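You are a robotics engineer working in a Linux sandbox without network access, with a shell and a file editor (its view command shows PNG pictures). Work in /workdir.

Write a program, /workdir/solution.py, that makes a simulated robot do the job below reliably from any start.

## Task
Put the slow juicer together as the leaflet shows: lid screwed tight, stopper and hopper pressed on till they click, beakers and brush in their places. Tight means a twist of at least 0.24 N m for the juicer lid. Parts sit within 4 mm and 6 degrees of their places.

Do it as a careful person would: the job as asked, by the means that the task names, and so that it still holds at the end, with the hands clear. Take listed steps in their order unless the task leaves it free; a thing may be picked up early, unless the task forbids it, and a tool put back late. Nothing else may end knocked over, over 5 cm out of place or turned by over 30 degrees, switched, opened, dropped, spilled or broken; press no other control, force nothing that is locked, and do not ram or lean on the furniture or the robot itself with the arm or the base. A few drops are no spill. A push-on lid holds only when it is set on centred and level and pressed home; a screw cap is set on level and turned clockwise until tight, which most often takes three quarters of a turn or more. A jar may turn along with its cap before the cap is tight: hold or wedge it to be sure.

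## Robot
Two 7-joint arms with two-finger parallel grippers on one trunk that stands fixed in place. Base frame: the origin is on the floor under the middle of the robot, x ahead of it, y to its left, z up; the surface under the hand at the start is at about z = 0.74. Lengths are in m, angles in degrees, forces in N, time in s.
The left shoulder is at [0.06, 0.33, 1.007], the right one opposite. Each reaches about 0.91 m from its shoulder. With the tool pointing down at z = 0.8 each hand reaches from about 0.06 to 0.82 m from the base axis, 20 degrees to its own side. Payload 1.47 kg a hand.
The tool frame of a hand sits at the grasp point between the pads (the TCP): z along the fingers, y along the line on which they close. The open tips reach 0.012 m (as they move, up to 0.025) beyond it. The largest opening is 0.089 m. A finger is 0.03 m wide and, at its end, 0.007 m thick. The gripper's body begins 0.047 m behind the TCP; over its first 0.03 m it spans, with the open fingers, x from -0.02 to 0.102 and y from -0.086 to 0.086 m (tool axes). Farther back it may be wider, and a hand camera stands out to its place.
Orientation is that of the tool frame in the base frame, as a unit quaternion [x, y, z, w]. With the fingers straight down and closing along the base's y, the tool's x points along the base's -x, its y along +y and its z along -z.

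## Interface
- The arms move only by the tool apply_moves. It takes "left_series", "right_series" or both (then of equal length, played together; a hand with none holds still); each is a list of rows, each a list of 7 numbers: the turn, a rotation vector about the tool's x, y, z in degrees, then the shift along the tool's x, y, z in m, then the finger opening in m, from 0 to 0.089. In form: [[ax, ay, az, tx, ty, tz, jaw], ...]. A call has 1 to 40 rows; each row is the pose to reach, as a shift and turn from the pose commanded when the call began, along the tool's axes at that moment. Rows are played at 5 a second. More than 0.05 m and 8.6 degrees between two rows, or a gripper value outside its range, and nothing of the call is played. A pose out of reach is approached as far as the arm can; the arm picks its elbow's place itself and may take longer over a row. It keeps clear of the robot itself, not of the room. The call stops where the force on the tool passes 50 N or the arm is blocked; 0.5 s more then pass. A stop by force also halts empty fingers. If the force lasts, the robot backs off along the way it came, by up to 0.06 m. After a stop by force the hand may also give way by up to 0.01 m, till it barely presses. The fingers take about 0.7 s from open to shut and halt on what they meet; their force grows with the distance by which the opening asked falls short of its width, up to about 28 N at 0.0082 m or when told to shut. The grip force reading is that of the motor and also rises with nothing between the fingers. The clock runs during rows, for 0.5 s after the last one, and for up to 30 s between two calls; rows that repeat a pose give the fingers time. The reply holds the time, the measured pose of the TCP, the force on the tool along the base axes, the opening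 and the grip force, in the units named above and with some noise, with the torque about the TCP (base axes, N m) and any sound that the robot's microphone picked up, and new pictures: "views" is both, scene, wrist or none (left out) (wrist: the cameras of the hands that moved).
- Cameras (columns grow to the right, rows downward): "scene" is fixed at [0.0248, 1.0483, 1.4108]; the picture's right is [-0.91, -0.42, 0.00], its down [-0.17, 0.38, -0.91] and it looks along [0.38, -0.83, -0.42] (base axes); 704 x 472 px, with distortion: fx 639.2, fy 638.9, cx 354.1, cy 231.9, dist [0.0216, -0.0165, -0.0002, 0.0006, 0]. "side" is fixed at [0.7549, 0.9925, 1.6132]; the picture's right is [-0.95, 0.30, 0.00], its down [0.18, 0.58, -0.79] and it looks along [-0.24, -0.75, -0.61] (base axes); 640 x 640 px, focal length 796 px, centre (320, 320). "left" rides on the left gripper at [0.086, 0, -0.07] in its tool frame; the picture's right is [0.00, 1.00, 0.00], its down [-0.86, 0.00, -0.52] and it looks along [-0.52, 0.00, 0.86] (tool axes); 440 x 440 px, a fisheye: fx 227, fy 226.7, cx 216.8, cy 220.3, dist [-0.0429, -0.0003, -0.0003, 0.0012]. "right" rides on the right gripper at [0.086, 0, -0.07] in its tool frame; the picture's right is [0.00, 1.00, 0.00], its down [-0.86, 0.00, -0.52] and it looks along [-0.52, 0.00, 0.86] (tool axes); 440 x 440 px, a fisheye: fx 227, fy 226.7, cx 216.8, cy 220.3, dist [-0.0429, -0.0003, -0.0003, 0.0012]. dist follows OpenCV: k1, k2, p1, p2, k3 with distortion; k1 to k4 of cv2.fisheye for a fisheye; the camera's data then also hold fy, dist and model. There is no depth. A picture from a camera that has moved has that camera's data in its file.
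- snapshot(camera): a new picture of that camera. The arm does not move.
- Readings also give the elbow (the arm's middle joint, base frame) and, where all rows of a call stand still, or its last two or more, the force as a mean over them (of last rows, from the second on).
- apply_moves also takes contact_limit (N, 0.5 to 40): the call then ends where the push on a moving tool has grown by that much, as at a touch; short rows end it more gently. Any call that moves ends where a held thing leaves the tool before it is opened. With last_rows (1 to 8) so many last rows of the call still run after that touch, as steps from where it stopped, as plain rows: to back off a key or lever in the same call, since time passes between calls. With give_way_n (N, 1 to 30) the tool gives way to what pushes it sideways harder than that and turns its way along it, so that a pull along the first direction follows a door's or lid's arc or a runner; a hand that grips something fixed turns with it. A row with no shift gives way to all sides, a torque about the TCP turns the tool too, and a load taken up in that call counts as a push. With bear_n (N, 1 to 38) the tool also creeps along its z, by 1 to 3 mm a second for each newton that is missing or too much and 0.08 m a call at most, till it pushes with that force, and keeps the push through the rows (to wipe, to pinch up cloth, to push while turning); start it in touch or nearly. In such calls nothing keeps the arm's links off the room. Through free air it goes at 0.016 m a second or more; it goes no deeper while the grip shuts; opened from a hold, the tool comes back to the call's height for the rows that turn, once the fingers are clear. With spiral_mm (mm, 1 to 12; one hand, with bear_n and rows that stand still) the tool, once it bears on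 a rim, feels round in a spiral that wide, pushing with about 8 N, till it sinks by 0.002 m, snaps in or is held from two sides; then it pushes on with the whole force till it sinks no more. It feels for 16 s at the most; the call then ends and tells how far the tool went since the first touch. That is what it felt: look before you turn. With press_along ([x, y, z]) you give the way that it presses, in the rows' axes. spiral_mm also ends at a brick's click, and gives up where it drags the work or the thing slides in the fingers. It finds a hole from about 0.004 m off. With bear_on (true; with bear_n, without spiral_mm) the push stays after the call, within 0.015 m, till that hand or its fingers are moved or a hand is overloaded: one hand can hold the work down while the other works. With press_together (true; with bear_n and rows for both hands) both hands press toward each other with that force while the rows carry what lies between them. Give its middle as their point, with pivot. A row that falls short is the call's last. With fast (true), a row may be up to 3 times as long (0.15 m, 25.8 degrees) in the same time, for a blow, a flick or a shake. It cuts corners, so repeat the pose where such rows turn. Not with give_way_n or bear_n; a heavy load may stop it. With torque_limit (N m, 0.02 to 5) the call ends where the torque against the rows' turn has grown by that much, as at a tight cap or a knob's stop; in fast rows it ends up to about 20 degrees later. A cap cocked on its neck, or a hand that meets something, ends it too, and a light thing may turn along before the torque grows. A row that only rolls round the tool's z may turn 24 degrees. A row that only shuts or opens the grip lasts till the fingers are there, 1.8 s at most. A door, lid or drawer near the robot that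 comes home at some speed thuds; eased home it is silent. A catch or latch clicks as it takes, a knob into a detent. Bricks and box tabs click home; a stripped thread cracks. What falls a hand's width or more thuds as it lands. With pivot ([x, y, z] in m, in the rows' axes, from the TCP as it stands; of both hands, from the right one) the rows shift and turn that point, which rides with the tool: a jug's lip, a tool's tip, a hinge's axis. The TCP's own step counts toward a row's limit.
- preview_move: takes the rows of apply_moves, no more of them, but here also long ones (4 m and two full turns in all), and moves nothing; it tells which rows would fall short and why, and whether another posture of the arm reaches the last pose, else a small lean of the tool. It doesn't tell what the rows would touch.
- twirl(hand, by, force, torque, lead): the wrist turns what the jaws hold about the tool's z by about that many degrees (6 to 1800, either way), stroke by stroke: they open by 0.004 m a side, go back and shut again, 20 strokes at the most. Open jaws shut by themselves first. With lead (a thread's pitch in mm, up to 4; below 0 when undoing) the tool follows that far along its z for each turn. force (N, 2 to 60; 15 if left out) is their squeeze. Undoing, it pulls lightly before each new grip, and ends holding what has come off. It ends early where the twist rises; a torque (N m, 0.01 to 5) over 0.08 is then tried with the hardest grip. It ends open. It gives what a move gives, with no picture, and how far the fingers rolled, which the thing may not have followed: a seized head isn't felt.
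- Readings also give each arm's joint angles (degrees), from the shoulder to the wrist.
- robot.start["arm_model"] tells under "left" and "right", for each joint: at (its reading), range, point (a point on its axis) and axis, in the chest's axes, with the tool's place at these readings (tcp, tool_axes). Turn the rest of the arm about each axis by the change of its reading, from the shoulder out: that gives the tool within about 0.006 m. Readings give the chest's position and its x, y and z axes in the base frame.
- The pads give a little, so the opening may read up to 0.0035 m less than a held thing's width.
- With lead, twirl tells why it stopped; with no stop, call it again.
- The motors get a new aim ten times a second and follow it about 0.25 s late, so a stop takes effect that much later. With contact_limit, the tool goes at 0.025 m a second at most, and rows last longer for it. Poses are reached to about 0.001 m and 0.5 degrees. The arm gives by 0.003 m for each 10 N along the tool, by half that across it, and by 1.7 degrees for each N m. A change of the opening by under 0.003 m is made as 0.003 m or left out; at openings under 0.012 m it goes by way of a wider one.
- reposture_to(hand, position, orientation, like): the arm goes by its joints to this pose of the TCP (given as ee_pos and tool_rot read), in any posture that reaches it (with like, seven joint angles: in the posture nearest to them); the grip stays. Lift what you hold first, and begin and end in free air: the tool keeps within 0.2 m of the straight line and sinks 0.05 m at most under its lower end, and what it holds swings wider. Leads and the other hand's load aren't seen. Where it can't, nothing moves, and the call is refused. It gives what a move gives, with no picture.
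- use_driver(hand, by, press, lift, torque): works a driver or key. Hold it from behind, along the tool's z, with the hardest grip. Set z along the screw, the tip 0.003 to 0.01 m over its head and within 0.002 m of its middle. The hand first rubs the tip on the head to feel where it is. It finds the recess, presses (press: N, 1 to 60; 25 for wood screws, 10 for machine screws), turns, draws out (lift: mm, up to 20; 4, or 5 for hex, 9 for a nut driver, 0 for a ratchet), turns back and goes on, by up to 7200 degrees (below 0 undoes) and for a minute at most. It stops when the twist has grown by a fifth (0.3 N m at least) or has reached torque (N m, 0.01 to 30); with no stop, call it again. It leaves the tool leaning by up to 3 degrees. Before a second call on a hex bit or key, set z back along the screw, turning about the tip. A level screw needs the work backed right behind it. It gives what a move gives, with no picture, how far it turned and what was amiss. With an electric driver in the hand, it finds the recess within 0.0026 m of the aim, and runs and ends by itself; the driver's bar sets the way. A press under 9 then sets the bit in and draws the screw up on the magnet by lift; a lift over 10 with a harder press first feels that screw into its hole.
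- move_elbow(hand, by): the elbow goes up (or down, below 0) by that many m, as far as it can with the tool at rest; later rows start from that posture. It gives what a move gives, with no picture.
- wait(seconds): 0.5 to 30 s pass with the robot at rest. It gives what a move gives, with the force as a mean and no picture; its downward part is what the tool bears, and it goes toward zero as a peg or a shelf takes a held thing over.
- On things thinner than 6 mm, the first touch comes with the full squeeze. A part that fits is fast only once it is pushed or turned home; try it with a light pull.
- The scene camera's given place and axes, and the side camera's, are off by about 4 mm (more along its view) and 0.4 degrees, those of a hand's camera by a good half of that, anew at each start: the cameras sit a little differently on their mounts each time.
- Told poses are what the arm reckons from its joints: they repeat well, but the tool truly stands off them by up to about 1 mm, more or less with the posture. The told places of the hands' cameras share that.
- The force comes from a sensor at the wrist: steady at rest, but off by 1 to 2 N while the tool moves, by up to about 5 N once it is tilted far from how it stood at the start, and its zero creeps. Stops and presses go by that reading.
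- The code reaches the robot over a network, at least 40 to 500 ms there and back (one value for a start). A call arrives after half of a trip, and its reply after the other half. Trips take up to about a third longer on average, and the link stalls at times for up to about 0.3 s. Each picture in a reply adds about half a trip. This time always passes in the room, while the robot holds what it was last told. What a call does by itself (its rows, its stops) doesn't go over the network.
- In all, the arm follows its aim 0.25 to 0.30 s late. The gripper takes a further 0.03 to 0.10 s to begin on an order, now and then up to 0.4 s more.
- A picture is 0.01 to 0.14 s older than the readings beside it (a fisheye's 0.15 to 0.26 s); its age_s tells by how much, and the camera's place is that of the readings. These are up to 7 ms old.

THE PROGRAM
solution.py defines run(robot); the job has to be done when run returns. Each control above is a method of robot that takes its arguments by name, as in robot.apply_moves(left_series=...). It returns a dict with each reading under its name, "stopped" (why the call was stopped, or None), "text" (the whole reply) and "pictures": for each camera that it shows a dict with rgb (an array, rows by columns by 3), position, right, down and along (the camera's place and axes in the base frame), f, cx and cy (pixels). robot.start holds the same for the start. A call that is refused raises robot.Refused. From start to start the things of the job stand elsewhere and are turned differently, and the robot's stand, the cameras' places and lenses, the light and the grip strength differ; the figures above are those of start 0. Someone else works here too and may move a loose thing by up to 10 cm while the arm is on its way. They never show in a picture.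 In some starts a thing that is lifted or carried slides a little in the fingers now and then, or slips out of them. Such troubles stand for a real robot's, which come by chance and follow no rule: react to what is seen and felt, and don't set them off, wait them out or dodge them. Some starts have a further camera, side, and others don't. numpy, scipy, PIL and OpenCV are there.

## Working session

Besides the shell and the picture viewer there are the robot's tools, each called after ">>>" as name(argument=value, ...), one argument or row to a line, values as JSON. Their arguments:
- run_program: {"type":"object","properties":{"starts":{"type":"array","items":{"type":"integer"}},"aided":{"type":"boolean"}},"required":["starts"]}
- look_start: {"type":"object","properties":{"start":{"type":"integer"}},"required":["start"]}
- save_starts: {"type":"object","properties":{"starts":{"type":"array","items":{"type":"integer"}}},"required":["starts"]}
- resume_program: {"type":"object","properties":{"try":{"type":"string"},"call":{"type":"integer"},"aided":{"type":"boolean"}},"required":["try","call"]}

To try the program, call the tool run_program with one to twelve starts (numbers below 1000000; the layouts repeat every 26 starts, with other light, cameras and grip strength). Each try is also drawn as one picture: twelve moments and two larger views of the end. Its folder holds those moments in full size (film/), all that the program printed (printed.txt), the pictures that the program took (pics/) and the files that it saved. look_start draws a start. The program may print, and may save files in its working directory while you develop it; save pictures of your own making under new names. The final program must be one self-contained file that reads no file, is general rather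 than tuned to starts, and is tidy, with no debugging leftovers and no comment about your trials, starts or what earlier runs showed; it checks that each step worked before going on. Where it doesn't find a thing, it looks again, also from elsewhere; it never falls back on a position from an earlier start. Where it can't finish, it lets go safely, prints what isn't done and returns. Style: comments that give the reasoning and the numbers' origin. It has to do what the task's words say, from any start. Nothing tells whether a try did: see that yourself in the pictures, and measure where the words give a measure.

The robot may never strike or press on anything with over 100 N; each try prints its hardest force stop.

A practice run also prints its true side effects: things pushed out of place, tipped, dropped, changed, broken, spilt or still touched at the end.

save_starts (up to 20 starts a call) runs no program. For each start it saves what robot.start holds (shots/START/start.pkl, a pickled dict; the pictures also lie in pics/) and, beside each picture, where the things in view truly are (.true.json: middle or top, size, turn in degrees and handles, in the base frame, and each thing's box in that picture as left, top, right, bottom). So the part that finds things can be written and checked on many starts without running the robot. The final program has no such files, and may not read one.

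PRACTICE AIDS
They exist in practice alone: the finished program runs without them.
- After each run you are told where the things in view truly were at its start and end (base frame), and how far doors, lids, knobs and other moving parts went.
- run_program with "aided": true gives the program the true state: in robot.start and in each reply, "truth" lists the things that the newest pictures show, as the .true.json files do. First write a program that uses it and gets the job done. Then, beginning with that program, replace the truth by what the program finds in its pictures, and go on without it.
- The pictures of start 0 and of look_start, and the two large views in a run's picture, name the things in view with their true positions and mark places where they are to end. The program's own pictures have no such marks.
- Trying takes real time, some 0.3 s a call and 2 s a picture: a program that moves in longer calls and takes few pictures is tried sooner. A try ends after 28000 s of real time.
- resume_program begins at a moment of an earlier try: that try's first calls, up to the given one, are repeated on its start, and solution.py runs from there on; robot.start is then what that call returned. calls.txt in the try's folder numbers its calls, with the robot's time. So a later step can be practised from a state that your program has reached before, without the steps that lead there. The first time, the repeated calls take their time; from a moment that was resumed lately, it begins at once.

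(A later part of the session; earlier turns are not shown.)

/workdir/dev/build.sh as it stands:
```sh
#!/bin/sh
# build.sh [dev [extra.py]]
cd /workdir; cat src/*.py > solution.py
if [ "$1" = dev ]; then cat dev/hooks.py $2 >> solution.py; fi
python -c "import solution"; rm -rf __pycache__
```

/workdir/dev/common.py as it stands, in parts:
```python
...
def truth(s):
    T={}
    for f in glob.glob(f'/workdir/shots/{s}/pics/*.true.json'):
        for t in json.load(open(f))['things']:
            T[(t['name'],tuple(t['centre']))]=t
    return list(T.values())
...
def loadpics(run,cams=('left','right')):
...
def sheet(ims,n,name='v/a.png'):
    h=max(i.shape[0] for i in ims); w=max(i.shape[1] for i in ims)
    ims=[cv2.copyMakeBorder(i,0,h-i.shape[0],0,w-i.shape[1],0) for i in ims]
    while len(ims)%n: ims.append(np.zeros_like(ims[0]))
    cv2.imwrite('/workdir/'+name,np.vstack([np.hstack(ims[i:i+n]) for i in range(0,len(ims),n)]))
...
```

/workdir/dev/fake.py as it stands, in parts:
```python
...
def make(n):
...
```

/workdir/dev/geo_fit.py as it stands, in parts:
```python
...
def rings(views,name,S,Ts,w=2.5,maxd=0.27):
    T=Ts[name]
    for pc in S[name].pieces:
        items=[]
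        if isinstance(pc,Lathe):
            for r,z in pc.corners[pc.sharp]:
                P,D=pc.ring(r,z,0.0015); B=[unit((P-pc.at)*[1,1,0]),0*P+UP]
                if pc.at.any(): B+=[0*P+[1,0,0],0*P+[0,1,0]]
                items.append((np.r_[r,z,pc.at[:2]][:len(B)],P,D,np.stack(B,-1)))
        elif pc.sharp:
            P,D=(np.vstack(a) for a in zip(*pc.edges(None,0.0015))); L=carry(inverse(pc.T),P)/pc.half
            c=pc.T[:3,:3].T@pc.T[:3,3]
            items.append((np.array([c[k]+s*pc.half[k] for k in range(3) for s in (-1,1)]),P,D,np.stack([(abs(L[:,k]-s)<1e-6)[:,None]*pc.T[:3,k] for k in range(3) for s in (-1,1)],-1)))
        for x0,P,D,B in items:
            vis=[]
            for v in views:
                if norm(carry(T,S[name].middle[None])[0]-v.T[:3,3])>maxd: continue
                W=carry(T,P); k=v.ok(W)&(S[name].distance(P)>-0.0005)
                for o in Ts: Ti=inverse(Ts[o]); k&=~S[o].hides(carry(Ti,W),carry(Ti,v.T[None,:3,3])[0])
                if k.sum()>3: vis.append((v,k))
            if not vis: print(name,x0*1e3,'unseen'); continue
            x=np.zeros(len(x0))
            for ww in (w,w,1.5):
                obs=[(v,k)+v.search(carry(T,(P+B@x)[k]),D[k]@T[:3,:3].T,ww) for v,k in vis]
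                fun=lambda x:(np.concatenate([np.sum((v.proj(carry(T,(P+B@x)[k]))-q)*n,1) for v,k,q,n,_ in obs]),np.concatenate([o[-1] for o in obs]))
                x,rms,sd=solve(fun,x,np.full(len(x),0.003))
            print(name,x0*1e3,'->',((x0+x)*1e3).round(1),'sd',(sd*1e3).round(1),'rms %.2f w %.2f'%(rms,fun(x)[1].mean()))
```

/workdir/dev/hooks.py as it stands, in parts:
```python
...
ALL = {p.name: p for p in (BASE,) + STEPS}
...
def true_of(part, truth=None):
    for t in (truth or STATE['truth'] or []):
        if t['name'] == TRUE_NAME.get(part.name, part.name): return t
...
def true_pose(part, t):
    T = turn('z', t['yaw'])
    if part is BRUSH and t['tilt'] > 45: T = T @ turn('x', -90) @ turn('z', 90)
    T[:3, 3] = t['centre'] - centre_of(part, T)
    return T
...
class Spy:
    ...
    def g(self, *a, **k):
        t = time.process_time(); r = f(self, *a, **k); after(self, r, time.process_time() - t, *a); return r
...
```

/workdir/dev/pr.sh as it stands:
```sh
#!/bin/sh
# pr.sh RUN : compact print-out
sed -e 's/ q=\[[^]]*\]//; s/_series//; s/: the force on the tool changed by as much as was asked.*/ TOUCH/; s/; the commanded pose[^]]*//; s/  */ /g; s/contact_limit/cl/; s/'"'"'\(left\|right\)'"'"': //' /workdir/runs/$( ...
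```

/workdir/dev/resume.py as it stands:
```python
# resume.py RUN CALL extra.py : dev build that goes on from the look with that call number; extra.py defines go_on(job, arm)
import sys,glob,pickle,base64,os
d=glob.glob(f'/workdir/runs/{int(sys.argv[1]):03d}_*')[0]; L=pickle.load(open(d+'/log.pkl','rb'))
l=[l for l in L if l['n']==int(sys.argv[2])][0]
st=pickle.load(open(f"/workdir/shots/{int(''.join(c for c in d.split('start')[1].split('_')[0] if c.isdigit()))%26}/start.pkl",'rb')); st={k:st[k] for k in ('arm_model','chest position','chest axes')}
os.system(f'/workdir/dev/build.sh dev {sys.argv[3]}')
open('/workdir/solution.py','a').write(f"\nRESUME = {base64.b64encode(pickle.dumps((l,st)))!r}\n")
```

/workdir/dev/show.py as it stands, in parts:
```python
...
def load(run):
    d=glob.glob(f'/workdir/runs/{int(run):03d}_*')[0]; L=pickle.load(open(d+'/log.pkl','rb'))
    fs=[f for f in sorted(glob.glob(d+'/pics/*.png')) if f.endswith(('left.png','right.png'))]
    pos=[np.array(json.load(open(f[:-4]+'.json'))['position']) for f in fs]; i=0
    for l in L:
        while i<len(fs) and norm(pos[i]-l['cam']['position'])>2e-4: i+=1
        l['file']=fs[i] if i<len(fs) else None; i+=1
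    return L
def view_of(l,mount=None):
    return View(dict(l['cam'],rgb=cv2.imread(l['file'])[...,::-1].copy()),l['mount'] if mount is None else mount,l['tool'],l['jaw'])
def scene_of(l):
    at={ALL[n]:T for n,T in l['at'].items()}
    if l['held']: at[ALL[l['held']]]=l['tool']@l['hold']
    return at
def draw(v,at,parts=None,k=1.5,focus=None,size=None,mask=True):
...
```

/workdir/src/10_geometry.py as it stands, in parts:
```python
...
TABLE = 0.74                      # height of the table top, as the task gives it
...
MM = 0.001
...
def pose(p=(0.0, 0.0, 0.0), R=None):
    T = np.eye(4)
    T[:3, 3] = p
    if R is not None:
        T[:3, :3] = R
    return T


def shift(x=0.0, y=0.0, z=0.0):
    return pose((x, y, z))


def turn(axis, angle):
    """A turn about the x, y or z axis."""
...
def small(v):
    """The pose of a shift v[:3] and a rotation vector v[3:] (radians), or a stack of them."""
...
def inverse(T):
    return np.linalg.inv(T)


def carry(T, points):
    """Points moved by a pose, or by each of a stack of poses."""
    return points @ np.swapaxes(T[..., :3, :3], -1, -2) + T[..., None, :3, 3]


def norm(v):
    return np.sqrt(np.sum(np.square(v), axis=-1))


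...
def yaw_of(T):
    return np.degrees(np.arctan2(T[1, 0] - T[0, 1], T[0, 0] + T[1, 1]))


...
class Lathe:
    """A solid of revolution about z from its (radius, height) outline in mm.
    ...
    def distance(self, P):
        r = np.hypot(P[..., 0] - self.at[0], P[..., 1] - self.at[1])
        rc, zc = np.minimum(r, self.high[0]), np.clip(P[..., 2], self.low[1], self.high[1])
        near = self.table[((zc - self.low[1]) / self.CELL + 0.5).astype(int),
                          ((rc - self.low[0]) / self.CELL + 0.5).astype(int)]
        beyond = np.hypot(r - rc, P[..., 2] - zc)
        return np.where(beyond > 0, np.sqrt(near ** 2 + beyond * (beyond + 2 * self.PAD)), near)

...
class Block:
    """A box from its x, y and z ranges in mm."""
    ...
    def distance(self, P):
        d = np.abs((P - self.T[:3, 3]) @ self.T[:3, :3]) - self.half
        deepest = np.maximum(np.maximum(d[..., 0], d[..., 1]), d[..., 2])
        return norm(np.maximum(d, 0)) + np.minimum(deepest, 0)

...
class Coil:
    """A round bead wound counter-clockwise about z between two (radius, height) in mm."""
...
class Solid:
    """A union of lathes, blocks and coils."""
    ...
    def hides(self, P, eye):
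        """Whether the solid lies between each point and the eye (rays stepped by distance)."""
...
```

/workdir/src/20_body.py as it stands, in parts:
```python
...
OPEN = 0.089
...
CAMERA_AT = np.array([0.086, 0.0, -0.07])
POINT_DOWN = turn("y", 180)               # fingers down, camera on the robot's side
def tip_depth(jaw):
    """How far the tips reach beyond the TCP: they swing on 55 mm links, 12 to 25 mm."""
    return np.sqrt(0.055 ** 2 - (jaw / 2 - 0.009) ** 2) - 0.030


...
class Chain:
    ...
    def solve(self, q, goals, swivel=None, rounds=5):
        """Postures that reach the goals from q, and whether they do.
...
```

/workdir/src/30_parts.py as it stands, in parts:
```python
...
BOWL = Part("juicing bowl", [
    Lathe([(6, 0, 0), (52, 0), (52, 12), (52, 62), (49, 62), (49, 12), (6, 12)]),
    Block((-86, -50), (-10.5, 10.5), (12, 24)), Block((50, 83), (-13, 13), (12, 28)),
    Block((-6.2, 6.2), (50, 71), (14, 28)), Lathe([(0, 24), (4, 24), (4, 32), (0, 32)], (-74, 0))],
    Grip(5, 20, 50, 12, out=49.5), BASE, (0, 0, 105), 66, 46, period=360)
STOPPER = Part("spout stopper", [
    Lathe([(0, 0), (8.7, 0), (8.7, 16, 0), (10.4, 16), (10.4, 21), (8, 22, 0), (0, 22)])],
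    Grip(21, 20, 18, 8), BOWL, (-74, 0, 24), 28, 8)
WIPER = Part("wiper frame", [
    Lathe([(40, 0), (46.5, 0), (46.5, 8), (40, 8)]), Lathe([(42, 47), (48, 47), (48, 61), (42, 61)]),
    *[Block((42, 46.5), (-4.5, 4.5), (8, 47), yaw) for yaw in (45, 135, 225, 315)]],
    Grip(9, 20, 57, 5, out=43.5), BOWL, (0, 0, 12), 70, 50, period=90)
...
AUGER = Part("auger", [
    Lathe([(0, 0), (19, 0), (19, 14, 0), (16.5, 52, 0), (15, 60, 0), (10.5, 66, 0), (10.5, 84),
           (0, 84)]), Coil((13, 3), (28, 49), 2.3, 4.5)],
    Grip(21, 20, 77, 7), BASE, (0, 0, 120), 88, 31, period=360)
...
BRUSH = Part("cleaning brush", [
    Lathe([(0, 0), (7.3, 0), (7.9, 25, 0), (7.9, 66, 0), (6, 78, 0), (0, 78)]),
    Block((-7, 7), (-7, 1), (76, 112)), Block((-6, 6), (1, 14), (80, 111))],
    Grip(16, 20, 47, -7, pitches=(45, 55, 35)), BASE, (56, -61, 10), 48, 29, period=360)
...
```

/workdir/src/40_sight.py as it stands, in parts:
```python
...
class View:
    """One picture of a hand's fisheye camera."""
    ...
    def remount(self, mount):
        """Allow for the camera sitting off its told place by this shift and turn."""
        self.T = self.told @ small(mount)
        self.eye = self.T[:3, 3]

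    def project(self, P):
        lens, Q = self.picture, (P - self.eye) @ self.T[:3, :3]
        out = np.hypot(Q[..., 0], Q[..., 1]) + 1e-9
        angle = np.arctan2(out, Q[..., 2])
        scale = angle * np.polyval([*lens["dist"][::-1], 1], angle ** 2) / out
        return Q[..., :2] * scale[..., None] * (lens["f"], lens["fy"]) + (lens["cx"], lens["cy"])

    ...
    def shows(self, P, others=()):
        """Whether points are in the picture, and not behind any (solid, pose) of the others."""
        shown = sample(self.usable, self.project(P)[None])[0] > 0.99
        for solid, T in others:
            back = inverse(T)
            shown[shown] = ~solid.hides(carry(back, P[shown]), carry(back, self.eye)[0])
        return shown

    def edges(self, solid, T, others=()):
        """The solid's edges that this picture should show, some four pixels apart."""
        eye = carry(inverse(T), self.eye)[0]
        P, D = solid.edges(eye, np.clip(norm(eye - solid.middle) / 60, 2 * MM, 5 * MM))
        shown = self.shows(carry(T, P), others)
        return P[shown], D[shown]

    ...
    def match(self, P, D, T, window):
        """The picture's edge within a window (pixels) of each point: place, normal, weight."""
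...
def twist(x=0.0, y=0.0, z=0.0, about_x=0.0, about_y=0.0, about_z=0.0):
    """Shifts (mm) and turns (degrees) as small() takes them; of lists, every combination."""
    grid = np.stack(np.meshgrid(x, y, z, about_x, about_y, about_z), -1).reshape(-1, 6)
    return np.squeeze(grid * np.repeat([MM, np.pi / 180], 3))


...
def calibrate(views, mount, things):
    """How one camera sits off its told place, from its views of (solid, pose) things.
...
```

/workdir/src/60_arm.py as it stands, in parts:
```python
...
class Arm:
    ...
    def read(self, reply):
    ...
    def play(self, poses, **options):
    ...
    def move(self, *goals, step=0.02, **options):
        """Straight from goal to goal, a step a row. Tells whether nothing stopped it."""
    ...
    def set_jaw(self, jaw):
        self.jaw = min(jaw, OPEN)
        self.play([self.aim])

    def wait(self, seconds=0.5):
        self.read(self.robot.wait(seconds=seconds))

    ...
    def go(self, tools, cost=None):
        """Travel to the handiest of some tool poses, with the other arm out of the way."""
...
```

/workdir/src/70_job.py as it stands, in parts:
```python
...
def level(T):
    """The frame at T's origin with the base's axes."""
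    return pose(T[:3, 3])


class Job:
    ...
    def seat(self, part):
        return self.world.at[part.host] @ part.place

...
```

```bash
cd /workdir && dev/pr.sh 11 | sed "s/'size': [^]]*\], //g; s/'name': //g; s/, 'foot_top_z'[^}]*//g" | cut -c1-230 | grep -v "repos\|{1} $\| File\|~~" | awk '/PLAN/{p=1} !(p&&/wait|\{[56]\} $/)'
```

```text
 #165 t=235.9 apply r p=[582.7 33.6 922.1] F=[0.0, -0.4, -0.2] M=[0.07, 0.0, 0.01] w=0.0 {3} 
 #166 t=237.9 apply r p=[583. 33.8 909.5] F=[-0.2, -0.2, 0.0] M=[0.04, -0.03, 0.01] w=0.0 {7, 'cl': 3} 
 #167 t=239.0 wait r p=[583. 33.7 909.4] F=[-0.3, -0.3, 0.0] M=[0.05, -0.04, 0.01] w=0.0 {'seconds': 0.5} 
 #168 t=240.3 apply r p=[582.7 33.7 900.8] F=[-0.3, -0.6, 0.2] M=[0.1, -0.04, 0.01] w=0.0 {3, 'bear_n': 6, 'bear_on': True} 
{'juicing bowl', 'centre': [0.589, -0.038, 0.876], 'yaw': -93.0, 'tilt': 0} {'spout stopper', 'centre': [0.593, 0.176, 0.75], 'yaw': -60.0, 'tilt': 86}
 #170 t=241.7 apply r p=[583.7 36.1 898.7] F=[-0.2, 1.5, 7.4] M=[0.11, -0.03, 0.01] w=0.0 {3, 'bear_n': 10, 'bear_on': True} 
{'juicing bowl', 'centre': [0.59, -0.036, 0.879], 'yaw': -93.0, 'tilt': 4} {'spout stopper', 'centre': [0.593, 0.176, 0.75], 'yaw': -60.0, 'tilt': 86}
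 #172 t=243.1 apply r p=[584.2 36.6 897.3] F=[-1.1, 0.8, 12.2] M=[0.07, -0.05, 0.01] w=0.0 {3, 'bear_n': 14, 'bear_on': True} 
{'juicing bowl', 'centre': [0.59, -0.035, 0.882], 'yaw': -93.0, 'tilt': 8} {'spout stopper', 'centre': [0.593, 0.176, 0.75], 'yaw': -60.0, 'tilt': 86}
 #174 t=244.5 apply r p=[584.2 36.6 897.2] F=[-3.5, -1.1, 17.7] M=[0.01, 0.06, 0.0] w=0.0 {3, 'bear_n': 18, 'bear_on': True} 
{'juicing bowl', 'centre': [0.591, -0.035, 0.882], 'yaw': -93.0, 'tilt': 8} {'spout stopper', 'centre': [0.593, 0.176, 0.75], 'yaw': -60.0, 'tilt': 86}
 #176 t=245.9 apply r p=[584.2 36.6 897.1] F=[-6.4, -2.7, 23.2] M=[-0.07, 0.11, 0.0] w=0.0 {3, 'bear_n': 24, 'bear_on': True} 
{'juicing bowl', 'centre': [0.591, -0.035, 0.882], 'yaw': -93.0, 'tilt': 8} {'spout stopper', 'centre': [0.593, 0.176, 0.75], 'yaw': -60.0, 'tilt': 86}
 #178 t=247.4 apply r p=[584.3 36.6 897. ] F=[-9.8, -5.2, 30.2] M=[-0.1, 0.2, 0.0] w=0.0 {3, 'bear_n': 30, 'bear_on': True} 
{'juicing bowl', 'centre': [0.591, -0.035, 0.882], 'yaw': -93.0, 'tilt': 8} {'spout stopper', 'centre': [0.593, 0.176, 0.75], 'yaw': -60.0, 'tilt': 86}
 #180 t=248.8 apply r p=[584.3 36.6 897. ] F=[-12.9, -7.1, 36.0] M=[-0.16, 0.23, -0.01] w=0.0 {3, 'bear_n': 36, 'bear_on': True} 
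{'juicing bowl', 'centre': [0.591, -0.035, 0.882], 'yaw': -93.0, 'tilt': 8} {'spout stopper', 'centre': [0.593, 0.176, 0.75], 'yaw': -60.0, 'tilt': 86}
 #182 t=250.4 apply r p=[582.9 30.2 936.1] F=[0.0, -0.3, 0.0] M=[0.07, 0.0, 0.01] w=0.0 {4} 
 #183 t=251.5 wait r p=[582.8 30.3 935.8] F=[-0.1, -0.4, -0.2] M=[0.07, -0.02, 0.0] w=0.0 {'seconds': 0.5} 
 FITTED spout stopper s=0.34 n=53 c=[582.7 32.8 872.5] yaw=87.7 tilt=0.2 | err=[ -10.3 -143.2 122.5] tyaw=-60.0 ttilt=86
PLAN strainer cone cost=1.9 right lean=0 0.4s
 stand strainer cone s=0.77 n=295 c=[ 543.1 -263.5 775.5] yaw=-95.0 tilt=0.0 | err=[0.1 0.5 0.5] tyaw=-95.0 ttilt=0 0.0s
 #190 t=260.6 apply r p=[ 543.2 -263.6 817. ] F=[0.1, -0.3, 0.0] M=[0.04, 0.02, 0.01] w=88.9 {4, 'cl': 6} 
 held strainer cone s=0.75 n=363 c=[ 543.1 -262.6 805.9] yaw=-95.0 tilt=0.3 | err=[0.1 0.4 0.9] tyaw=-95.0 ttilt=0
 held strainer cone s=0.75 n=362 c=[581.4 -39.7 973.3] yaw=-62.4 tilt=0.3 | err=[0.4 0.3 1.3] tyaw=-62.0 ttilt=0
 stand base s=0.74 n=263 c=[579.5 -39. 814.5] yaw=-91.9 tilt=0.0 | err=[ 0.5 0. -0.5] tyaw=-92.0 ttilt=0 0.0s
 #201 t=273.8 apply r p=[578.8 -39.2 973.6] F=[-0.3, -0.1, -0.7] M=[0.02, -0.05, 0.01] w=80.8 {2, 'cl': 4} 
 #202 t=278.9 apply r p=[579. -39.4 935.8] F=[0.1, -0.4, 0.6] M=[0.03, 0.1, 0.01] w=80.8 {23, 'cl': 4} ["stopped in row 23 (right hand) TOUCH
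 short 1.6637678439550552
 FITTED strainer cone s=0.78 n=249 c=[579.5 -38.7 894.1] yaw=-61.9 tilt=0.4 | err=[0.5 0.3 1.1] tyaw=-62.0 ttilt=0
PLAN auger cost=2.9 right lean=15 0.6s
 stand auger s=0.67 n=127 c=[724. -50.9 782. ] yaw=79.8 tilt=0.0 | err=[ 1. -2.9 0. ] tyaw=81.0 ttilt=0 0.1s
 #213 t=292.9 apply r p=[723.2 -55.5 834.5] F=[0.1, -0.1, 0.1] M=[0.03, 0.02, 0.0] w=40.9 {3, 'cl': 6} 
 held auger s=0.53 n=69 c=[723.7 -51.1 811.1] yaw=79.8 tilt=2.0 | err=[ 0.7 -3.1 -0.9] tyaw=81.0 ttilt=0
 held auger s=0.55 n=66 c=[579.6 -37.6 989.5] yaw=-91.9 tilt=0.9 | err=[-0.4 4.4 -0.5] tyaw=-91.0 ttilt=2
 stand base s=0.65 n=225 c=[579.3 -38.2 814.5] yaw=-92.1 tilt=0.0 | err=[ 0.3 0.8 -0.5] tyaw=-92.0 ttilt=0 0.0s
 #224 t=310.6 apply r p=[579.7 -32.1 992.5] F=[0.2, -0.7, -1.2] M=[0.11, 0.03, 0.0] w=22.0 {3, 'cl': 4} 
 #225 t=312.5 apply r p=[579.7 -32.4 985.3] F=[0.1, -1.0, 0.1] M=[0.14, -0.01, 0.01] w=22.0 {22, 'cl': 4} ["stopped in row 7 (right hand) TOUCH
 short 30.946979557112897
 #227 t=320.6 apply r p=[578. -37.6 959.1] F=[1.0, 1.2, -1.5] M=[0.02, 0.09, 0.02] w=22.0 {5, 'bear_n': 8, 'spiral_mm': 3} ['the right tool went since the first touch: [-0.0015, -0.0047, -0.0262]', 'stopped in row 5 (right hand): 
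 FITTED auger s=0.46 n=126 c=[578.5 -40.7 912. ] yaw=-92.2 tilt=1.0 | err=[-1.5 -0.7 9. ] tyaw=-90.0 ttilt=0
PLAN juicer lid cost=0.3 right lean=0 0.6s
 stand juicer lid s=0.61 n=425 c=[ 738.2 -292.6 787.5] yaw=-92.0 tilt=0.0 | err=[0.2 0.4 0.5] tyaw=-92.0 ttilt=0 0.0s
 #237 t=333.3 apply r p=[ 737.8 -292.5 830.9] F=[0.2, -0.5, 0.2] M=[0.07, 0.03, 0.01] w=60.9 {4, 'cl': 6} 
 held juicer lid s=0.67 n=446 c=[ 737.8 -292. 817.4] yaw=-92.0 tilt=0.6 | err=[-0.2 1. 0.4] tyaw=-92.0 ttilt=0
 held juicer lid s=0.67 n=452 c=[ 579.9 -39.5 1010. ] yaw=-61.7 tilt=0.2 | err=[-0.1 1.5 -0. ] tyaw=-62.0 ttilt=1
 stand juicing bowl s=0.71 n=150 c=[590.6 -39.2 876. ] yaw=-93.4 tilt=0.0 | err=[ 1.6 -0.2 0. ] tyaw=-92.0 ttilt=0 0.0s
 #248 t=346.9 apply r p=[ 581.3 -41.4 1004.5] F=[0.1, 0.2, -1.0] M=[-0.01, 0.01, 0.02] w=42.0 {3, 'cl': 4} 
 #249 t=348.7 apply r p=[ 581.3 -41.7 1000.2] F=[0.2, -0.4, 0.4] M=[0.06, 0.1, 0.01] w=42.0 {12, 'cl': 4} ["stopped in row 6 (right hand) TOUCH
 short 13.286013518983507
 FITTED juicer lid s=0.68 n=398 c=[579.6 -39.7 947.4] yaw=-63.1 tilt=0.2 | err=[-0.4 0.3 0.4] tyaw=-62.0 ttilt=0
cpu 3.373173443
 
```

```bash
cd /workdir && cat > /tmp/x.py <<'E'
def go_on(job, arm):
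    w=job.world
    def tell():
        job.robot.snapshot(camera=arm.side); print(true_of(BOWL),true_of(STOPPER))
    for p in (BOWL,WIPER): T=w.at[p]; w.at[p]=shift(*T[:2,3],job.seat(p)[2,3])@turn('z',yaw_of(T))
    top=level(w.at[STOPPER])@shift(z=0.022)
    tell(); arm.set_jaw(0); tell()
    tool=top@turn('z',-90)@POINT_DOWN@shift(z=-tip_depth(0))
    arm.go([tool@shift(z=-0.05)]); tell()
    arm.move(tool@shift(z=-0.008)); tell()
    for z in (-2,0,1,2,3,5):
        arm.move(tool@shift(z=z*MM),step=0.002); arm.wait(); tell()
E
python dev/resume.py 10 161 /tmp/x.py
```

```text
(no output)
```

>>> resume_program(
  try="010_start0",
  call=161,
  aided=true,
)

```text
start 0: the program ran to its end; ended at 250 s after 26 calls; force stops 0; side effects: none; picture: runs/012_start0/film.png
truly, at the start (base frame, m): juicer base middle [0.579, -0.039, 0.815], turned -92.0 degrees; juice beaker middle [0.469, 0.188, 0.775], turned -171.0 degrees; pulp beaker middle [0.348, 0.05, 0.775], turned 163.0 degrees; foam sieve middle [0.368, 0.189, 0.753], turned -131.0 degrees; juicing bowl middle [0.626, 0.273, 0.771], turned 99.0 degrees; wiper frame middle [0.383, -0.282, 0.77], turned -125.0 degrees; strainer cone middle [0.543, -0.264, 0.775], turned -95.0 degrees; auger middle [0.723, -0.048, 0.782], turned 81.0 degrees; food pusher middle [0.506, -0.455, 0.788], turned -152.0 degrees; cleaning brush middle [0.445, 0.012, 0.748], turned 20.0 degrees; spout stopper middle [0.763, 0.274, 0.751], turned 85.0 degrees; juicer lid middle [0.738, -0.293, 0.787], turned -92.0 degrees; juicer hopper middle [0.76, 0.185, 0.761], turned 90.0 degrees; feeder flower middle [0.485, 0.415, 0.746], turned -44.0 degrees; bee guard middle [0.555, 0.415, 0.748], turned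 90.0 degrees; feeder flower middle [0.485, 0.485, 0.746], turned -67.0 degrees
truly, at the end (base frame, m): juicer base middle [0.579, -0.039, 0.815], turned -92.0 degrees; juice beaker middle [0.584, 0.055, 0.787], turned 158.0 degrees; pulp beaker middle [0.576, -0.135, 0.787], turned 147.0 degrees; foam sieve middle [0.585, 0.054, 0.817], turned -152.0 degrees; juicing bowl middle [0.589, -0.038, 0.876], turned -93.0 degrees; wiper frame middle [0.58, -0.041, 0.888], turned -90.0 degrees; strainer cone middle [0.543, -0.264, 0.775], turned -95.0 degrees; auger middle [0.723, -0.048, 0.782], turned 81.0 degrees; food pusher middle [0.506, -0.455, 0.788], turned -152.0 degrees; cleaning brush middle [0.445, 0.012, 0.748], turned 20.0 degrees; spout stopper middle [0.593, 0.176, 0.75], turned -60.0 degrees; juicer lid middle [0.738, -0.293, 0.787], turned -92.0 degrees; juicer hopper middle [0.76, 0.185, 0.761], turned 90.0 degrees; juicer leaflet middle [0.914, -0.03, 0.873], turned -90.0 degrees; feeder flower middle [0.485, 0.415, 0.746], turned -44.0 degrees; feeder flower middle [0.485, 0.485, 0.746], turned -67.0 degrees
```

```bash
cd /workdir && sed -i "s|printed.txt|printed.txt \| sed \"s/'size': [^]]*\\\\], //g; s/'name': //g; s/, 'foot_top_z'[^}]*//g\"|" dev/pr.sh; dev/pr.sh 12 | grep -v " wait " | cut -c1-200; python - <<'E'
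import sys; sys.path.insert(0,'dev')
from common import *
P=loadpics('012',('right',)); sheet([cv2.resize(p['rgb'][::-1,::-1,::-1][110:290,130:310],None,fx=2,fy=2,interpolation=cv2.INTER_CUBIC) for p in P[-8:]],4)
E
```

```text
{'juicing bowl', 'centre': [0.589, -0.038, 0.876], 'yaw': -93.0, 'tilt': 0} {'spout stopper', 'centre': [0.593, 0.176, 0.75], 'yaw': -60.0, 'tilt': 86}
 #164 t=232.7 apply r p=[601.4 -79.2 989.5] F=[-0.4, -0.1, -0.1] M=[0.03, -0.07, 0.01] w=0.0 {1} 
{'juicing bowl', 'centre': [0.589, -0.038, 0.876], 'yaw': -93.0, 'tilt': 0} {'spout stopper', 'centre': [0.593, 0.176, 0.75], 'yaw': -60.0, 'tilt': 86}
 #166 t=234.8 repos r p=[582.8 33.2 964. ] F=[0.3, -0.1, -0.4] M=[0.04, 0.03, 0.02] w=0.0 {} 
{'juicing bowl', 'centre': [0.589, -0.038, 0.876], 'yaw': -93.0, 'tilt': 0} {'spout stopper', 'centre': [0.593, 0.176, 0.75], 'yaw': -60.0, 'tilt': 86}
 #168 t=236.2 apply r p=[582.3 33. 922.1] F=[0.0, -0.3, 0.0] M=[0.06, 0.0, 0.0] w=0.0 {3} 
{'juicing bowl', 'centre': [0.589, -0.038, 0.876], 'yaw': -93.0, 'tilt': 0} {'spout stopper', 'centre': [0.593, 0.176, 0.75], 'yaw': -60.0, 'tilt': 86}
 #170 t=237.8 apply r p=[582.1 33.1 915.6] F=[-0.3, -0.4, 0.1] M=[0.07, -0.04, 0.01] w=0.0 {4} 
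{'juicing bowl', 'centre': [0.589, -0.038, 0.876], 'yaw': -93.0, 'tilt': 0} {'spout stopper', 'centre': [0.593, 0.176, 0.75], 'yaw': -60.0, 'tilt': 86}
 #173 t=239.9 apply r p=[583.8 32.4 913.9] F=[-0.5, -0.3, -0.2] M=[0.04, -0.08, 0.0] w=0.0 {1} 
{'juicing bowl', 'centre': [0.589, -0.038, 0.876], 'yaw': -93.0, 'tilt': 0} {'spout stopper', 'centre': [0.593, 0.176, 0.75], 'yaw': -60.0, 'tilt': 86}
 #176 t=242.0 apply r p=[582.5 32.7 913. ] F=[0.0, 0.0, -0.1] M=[0.02, -0.01, 0.01] w=0.0 {1} 
{'juicing bowl', 'centre': [0.589, -0.038, 0.876], 'yaw': -93.0, 'tilt': 0} {'spout stopper', 'centre': [0.593, 0.176, 0.75], 'yaw': -60.0, 'tilt': 86}
 #179 t=244.1 apply r p=[583. 34.3 911.9] F=[0.2, -0.3, 0.0] M=[0.06, 0.02, 0.01] w=0.0 {1} 
{'juicing bowl', 'centre': [0.589, -0.038, 0.876], 'yaw': -93.0, 'tilt': 0} {'spout stopper', 'centre': [0.593, 0.176, 0.75], 'yaw': -60.0, 'tilt': 86}
 #182 t=246.2 apply r p=[582.5 32.6 910.6] F=[0.2, -0.3, 0.1] M=[0.07, 0.04, 0.0] w=0.0 {1} 
{'juicing bowl', 'centre': [0.589, -0.038, 0.876], 'yaw': -93.0, 'tilt': 0} {'spout stopper', 'centre': [0.593, 0.176, 0.75], 'yaw': -60.0, 'tilt': 86}
 #185 t=248.4 apply r p=[583.2 32.9 908.9] F=[-0.3, -0.5, 0.0] M=[0.08, -0.04, 0.01] w=0.0 {1} 
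{'juicing bowl', 'centre': [0.589, -0.038, 0.876], 'yaw': -93.0, 'tilt': 0} {'spout stopper', 'centre': [0.593, 0.176, 0.75], 'yaw': -60.0, 'tilt': 86}
cpu 0.448254056
 
```

View /workdir/v/a.png

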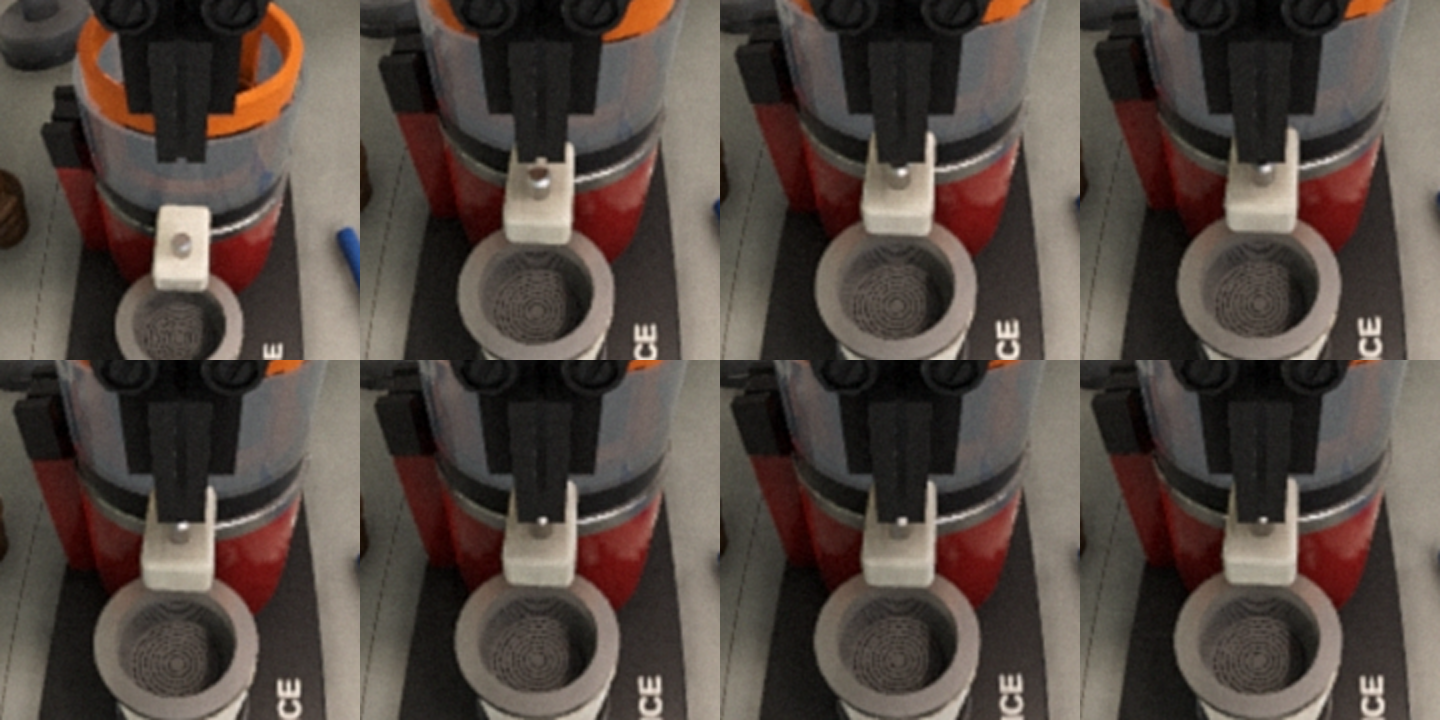

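```bash
cd /workdir && dev/pr.sh 12 | grep "#1[78]" | cut -c1-50; cat > /tmp/x.py <<'E'
def go_on(job, arm):
    np.set_printoptions(precision=2)
    G=arm.T@shift(z=-0.02)
    def e(tag): print('  E',tag,(arm.T[:3,3]-G[:3,3])*1e3,Rotation.from_matrix(arm.T[:3,:3]@G[:3,:3].T).as_rotvec(degrees=True))
    arm.move(G); e('move')
    for i in range(3): arm.wait(); arm.aim=G; e('wait')
    for i in range(3): arm.play([G]*2); e('hold')
    for i in range(5):
        G=shift(z=0.002)@G; arm.move(G); e('2mm'); arm.wait(); arm.aim=G; e('wait')
    for i in range(4):
        G=shift(z=0.02)@G; arm.move(G,step=0.002); e('20mm slow'); arm.wait(); arm.aim=G; e('wait')
    for i in range(4):
        G=shift(z=-0.02)@G; arm.move(G,step=0.002,contact_limit=4); e('20mm slow cl'); arm.play([G]*3); e('hold')
    for i in range(6):
        arm.aim=arm.T; arm.play([G]*2); e('servo')
E
python dev/resume.py 8 90 /tmp/x.py
```

```text
 #170 t=237.8 apply r p=[582.1 33.1 915.6] F=[-0.3
 #171 t=238.9 wait r p=[582.3 33.1 915.9] F=[-0.1,
 #173 t=239.9 apply r p=[583.8 32.4 913.9] F=[-0.5
 #174 t=241.0 wait r p=[583.8 32.3 913.9] F=[-0.2,
 #176 t=242.0 apply r p=[582.5 32.7 913. ] F=[0.0,
 #177 t=243.1 wait r p=[582.4 32.7 913.2] F=[-0.1,
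 #179 t=244.1 apply r p=[583. 34.3 911.9] F=[0.2, 
 #180 t=245.2 wait r p=[583. 34.2 912. ] F=[0.0, -
 #182 t=246.2 apply r p=[582.5 32.6 910.6] F=[0.2,
 #183 t=247.4 wait r p=[582.5 32.7 910.9] F=[-0.2,
 #185 t=248.4 apply r p=[583.2 32.9 908.9] F=[-0.3
 #186 t=249.5 wait r p=[583.3 32.9 909.1] F=[-0.4,
```

>>> resume_program(
  try="008_start0",
  call=90,
  aided=true,
)

```text
start 0: the program ran to its end; ended at 184 s after 40 calls; force stops 0; side effects: none; picture: runs/013_start0/film.png
truly, at the start (base frame, m): juicer base middle [0.579, -0.039, 0.815], turned -92.0 degrees; juice beaker middle [0.469, 0.188, 0.775], turned -171.0 degrees; pulp beaker middle [0.348, 0.05, 0.775], turned 163.0 degrees; foam sieve middle [0.368, 0.189, 0.753], turned -131.0 degrees; juicing bowl middle [0.626, 0.273, 0.771], turned 99.0 degrees; wiper frame middle [0.383, -0.282, 0.77], turned -125.0 degrees; strainer cone middle [0.543, -0.264, 0.775], turned -95.0 degrees; auger middle [0.723, -0.048, 0.782], turned 81.0 degrees; food pusher middle [0.506, -0.455, 0.788], turned -152.0 degrees; cleaning brush middle [0.445, 0.012, 0.748], turned 20.0 degrees; spout stopper middle [0.763, 0.274, 0.751], turned 85.0 degrees; juicer lid middle [0.738, -0.293, 0.787], turned -92.0 degrees; juicer hopper middle [0.76, 0.185, 0.761], turned 90.0 degrees; feeder flower middle [0.485, 0.415, 0.746], turned -44.0 degrees; bee guard middle [0.555, 0.415, 0.748], turned 90.0 degrees; feeder flower middle [0.485, 0.485, 0.746], turned -67.0 degrees
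truly, at the end (base frame, m): juicer base middle [0.579, -0.039, 0.815], turned -92.0 degrees; juice beaker middle [0.584, 0.055, 0.787], turned 158.0 degrees; pulp beaker middle [0.576, -0.135, 0.787], turned 147.0 degrees; foam sieve middle [0.585, 0.054, 0.817], turned -152.0 degrees; juicing bowl middle [0.626, 0.273, 0.771], turned 99.0 degrees; wiper frame middle [0.383, -0.282, 0.77], turned -125.0 degrees; strainer cone middle [0.543, -0.264, 0.775], turned -95.0 degrees; auger middle [0.723, -0.048, 0.782], turned 81.0 degrees; food pusher middle [0.506, -0.455, 0.788], turned -152.0 degrees; cleaning brush middle [0.445, 0.012, 0.748], turned 20.0 degrees; spout stopper middle [0.763, 0.274, 0.751], turned 85.0 degrees; juicer lid middle [0.738, -0.293, 0.787], turned -92.0 degrees; juicer hopper middle [0.76, 0.185, 0.761], turned 90.0 degrees; juicer leaflet middle [0.914, -0.03, 0.873], turned -90.0 degrees; bee guard middle [0.555, 0.415, 0.748], turned 90.0 degrees; bee guard middle [0.625, 0.415, 0.748], turned 90.0 degrees
```

```bash
cd /workdir && dev/pr.sh 13 | grep " E "
```

```text
 E move [-0.23 0.53 -0.1 ] [0. 0. 0.]
 E wait [-0.03 0.33 0.1 ] [0. 0. 0.]
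 E wait [-0.03 0.33 0.1 ] [0. 0. 0.]
 E wait [-0.03 0.33 0.1 ] [0. 0. 0.]
 E hold [-0.03 0.33 0.1 ] [0. 0. 0.]
 E hold [-0.03 0.33 0.1 ] [0. 0. 0.]
 E hold [-0.03 0.33 0.1 ] [0. 0. 0.]
 E 2mm [-0.13 0.63 0.5 ] [0. 0. 0.]
 E wait [-0.13 0.73 0.1 ] [0. 0. 0.]
 E 2mm [-0.23 0.73 0.4 ] [0. 0. 0.]
 E wait [-0.23 0.83 0.2 ] [0. 0. 0.]
 E 2mm [-0.03 0.63 0.3 ] [0. 0. 0.]
 E wait [-0.13 0.73 0. ] [0. 0. 0.]
 E 2mm [-0.13 0.73 0.7 ] [0. 0. 0.]
 E wait [-0.33 0.83 0.4 ] [0. 0. 0.]
 E 2mm [0.07 0.83 0.5 ] [0. 0. 0.]
 E wait [-0.03 0.83 0.3 ] [0. 0. 0.]
 E 20mm slow [-0.53 0.53 -0.3 ] [0. 0. 0.]
 E wait [-0.53 0.53 -0.4 ] [0. 0. 0.]
 E 20mm slow [-0.13 0.53 0.6 ] [-0.06 -0.1 0. ]
 E wait [-0.43 0.53 -0.2 ] [0. 0. 0.]
 E 20mm slow [-0.13 0.63 -0.1 ] [0. 0. 0.]
 E wait [-0.33 0.53 -0.3 ] [0. 0. 0.]
 E 20mm slow [-0.53 0.73 -0.5 ] [0. 0. 0.]
 E wait [-0.43 0.73 -0.3 ] [0. 0. 0.]
 E 20mm slow cl [-0.03 0.43 0. ] [0. 0. 0.]
 E hold [-0.03 0.53 0.1 ] [0. 0. 0.]
 E 20mm slow cl [-0.13 0.13 0.1 ] [0. 0. 0.]
 E hold [-0.13 0.23 0.2 ] [0. 0. 0.]
 E 20mm slow cl [-0.23 0.13 -0.1 ] [0. 0. 0.]
 E hold [-0.13 0.13 0.2 ] [0. 0. 0.]
 E 20mm slow cl [-0.23 0.43 0.3 ] [0. 0. 0.]
 E hold [-0.33 0.13 0.5 ] [0. 0. 0.]
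 E servo [ 0.57 0.73 -0.6 ] [0. 0. 0.]
 E servo [ 0.07 -0.67 0.5 ] [0. 0. 0.]
 E servo [-0.53 0.03 -0.3 ] [0. 0. 0.]
 E servo [-0.53 0.03 -0.4 ] [0. 0. 0.]
 E servo [ 0.77 -0.17 0.4 ] [0. 0. 0.]
 E servo [ 0.47 0.83 -0.7 ] [0. 0. 0.]
```

```bash
cd /workdir && cat > dev/sfit.py <<'E'
exec(open('/workdir/dev/show.py').read())
def old_views(run='006'):
    out=[]
    for p in loadpics(run):
        side=p['name'].split('_')[1]; p.setdefault('fy',p['f'])
        Rc=np.c_[p['right'],p['down'],p['along']]; Rt=Rc@np.array([[0,1,0],[-.856,0,-.516],[-.516,0,.856]])
        v=View(p,np.zeros(6),pose(p['position']-Rt@CAMERA_AT,Rt),OPEN); v.side=side; v.name=p['name']; out.append(v)
    return out
def scene14():
    views=old_views(); tr=truth(14); at={}
    for p in ALL.values():
        at[p]=T=true_pose(p,true_of(p,tr))
        if p is not BRUSH: T[2,3]=TABLE
    try: mounts=pickle.load(open('/workdir/v/m14.pkl','rb'))
    except Exception:
        mounts={s:calibrate([v for v in views if v.side==s],np.zeros(6),[(p.solid,T) for p,T in at.items()]) for s in ('left','right') if any(v.side==s for v in views)}; pickle.dump(mounts,open('/workdir/v/m14.pkl','wb'))
    for v in views: v.remount(mounts[v.side])
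    return views,at
def near(views,part,T,d=0.28): return [v for v in views if norm(v.eye-carry(T,part.solid.middle)[0])<d]
def shapefit(make,x0,groups,sd=2.0,windows=(3,2.5,2,1.5,1.5),step=0.002):
    """groups: (views,T,others,spread). x in mm"""
    x0=np.array(x0,float); n=len(x0); x=np.zeros(n+6*len(groups)); spread=np.concatenate([np.broadcast_to(sd,n)]+[g[3] for g in groups])
    raw=lambda S,eye:[np.vstack(a) for a in zip(*[e for pc in S for e in pc.edges(eye,step)])]
    for w in windows:
        pcs=make(*(x0+x[:n])); S=Solid(*pcs); dp=[make(*(x0+x[:n]+1e-3*np.eye(n)[k])) for k in range(n)]
        H=np.diag(1/(spread+1e-9)**2); b=H@x; tot=[0,0,0]
        for gi,(views,T0,others,_) in enumerate(groups):
            sl=slice(n+6*gi,n+6*gi+6); T=T0@small(x[sl])
            for v in views:
                eye=carry(inverse(T),v.eye)[0]; P,D=raw(pcs,eye)
                k=(S.distance(P)>-0.0005)&~S.hides(P,eye); k[k]=v.shows(carry(T,P[k]),others)
                if k.sum()<5: continue
                px,nr,wt=v.match(P[k],D[k],T,w); f=lambda P,T:np.sum((v.project(carry(T,P[k]))-px)*nr,1)
                r=f(P,T); J=np.zeros((len(r),len(x)))
                for j in range(n):
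                    Q=raw(dp[j],eye)[0]
                    if len(Q)==len(P): J[:,j]=(f(Q,T)-r)/1e-3
                for j in range(6): J[:,sl.start+j]=(f(P,T0@small(x[sl]+1e-6*np.eye(6)[j]))-r)/1e-6
                wt=wt/(1+(r/(0.4*w))**2); H+=J.T@(J*wt[:,None]); b+=J.T@(wt*r); tot=np.add(tot,[wt@r**2,wt.sum(),len(r)])
        x-=np.linalg.solve(H,b)
    print('x',(x0+x[:n]).round(2).tolist()); print('sd',np.sqrt(np.diag(np.linalg.inv(H)))[:n].round(2).tolist(),'rms %.2f w %.2f'%(np.sqrt(tot[0]/tot[1]),tot[1]/tot[2]))
    return Solid(*make(*(x0+x[:n]))),[g[1]@small(x[n+6*i:n+6*i+6]) for i,g in enumerate(groups)]
def others_of(at,p): return [(o.solid,T) for o,T in at.items() if o is not p]
E
cat > /tmp/b.py <<'E'
exec(open('/workdir/dev/sfit.py').read())
views,at=scene14(); ims=[]
L=load(10)+load(8)[-2:-1]+load(11)
def groups(p,ls,sp):
    G=[(near(views,p,at[p]),at[p],others_of(at,p),twist(3,3,0,0,0,2))]
    for l in ls:
        t=true_of(p,l['truth']); a=scene_of(l)
        if t and t['tilt']<3:
            T=true_pose(p,t); v=view_of(l)
            if near([v],p,T,0.25): G.append(([v],T,others_of(a,p),sp))
    return G
def show(p,G,S,Ts,idx):
    p.solid=S; items=[(v,T) for g,T in zip(G,Ts) for v in g[0]]; print(len(items))
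    for i in idx: v,T=items[i]; ims.append(draw(v,{p:T},focus=p,size=480,mask=False))
def bowl(a,b,c,d,e,f,g,h,i,j,k,l,m,n,o,r,s,t):
    return [Lathe([(6,0,0),(52,0),(52,t),(52,62),(r,62),(r,s),(6,s)]),Block((-a,-50),(-b,b),(c,d)),Block((50,e),(-f,f),(g,h)),Block((-i,i),(50,j),(k,l)),Lathe([(0,d),(m,d),(m,n),(0,n)],(-o,0))]
G=groups(BOWL,L[:14],twist(1,1,.5,.5,.5,.5)); S,Ts=shapefit(bowl,[86,10.5,12,24,83,13,12,28,6.2,71,14,28,4,32,74,49,12,12],G); show(BOWL,G,S,Ts,[0,2,-2,-1])
def auger(a,b,c,d,e,f,g,h,i,j,k,t):
    return [Lathe([(0,0),(a,0),(b,14,0),(c,52,0),(d,60,0),(e,66,0),(f,84),(0,84)]),Coil((g,h),(i,j),t/20,k)]
G=groups(AUGER,L,twist(1,1,.5,1,1,.5)); S,Ts=shapefit(auger,[19,19,16.5,15,10.5,10.5,13,3,28,49,4.5,46],G); show(AUGER,G,S,Ts,[len(G[0][0])-1,-5,-4,-2])
sheet(ims,4)
E
python /tmp/b.py
```

```text
x [85.75, 10.76, 7.85, 21.07, 81.16, 13.57, 11.06, 25.61, 6.09, 70.66, 14.46, 27.52, 3.79, 30.85, 74.41, 48.76, 13.13, 12.87]
sd [0.1, 0.06, 0.29, 0.15, 0.11, 0.07, 0.62, 0.18, 0.08, 0.13, 0.72, 0.23, 0.07, 0.28, 0.11, 0.02, 0.07, 0.15] rms 0.41 w 0.59
18
x [18.86, 18.49, 17.15, 15.66, 10.93, 10.51, 12.89, 3.28, 28.37, 50.39, 4.05, 46.77]
sd [0.1, 0.28, 0.13, 0.21, 0.13, 0.07, 0.28, 0.59, 0.33, 0.93, 0.06, 0.91] rms 0.53 w 0.37
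15
```

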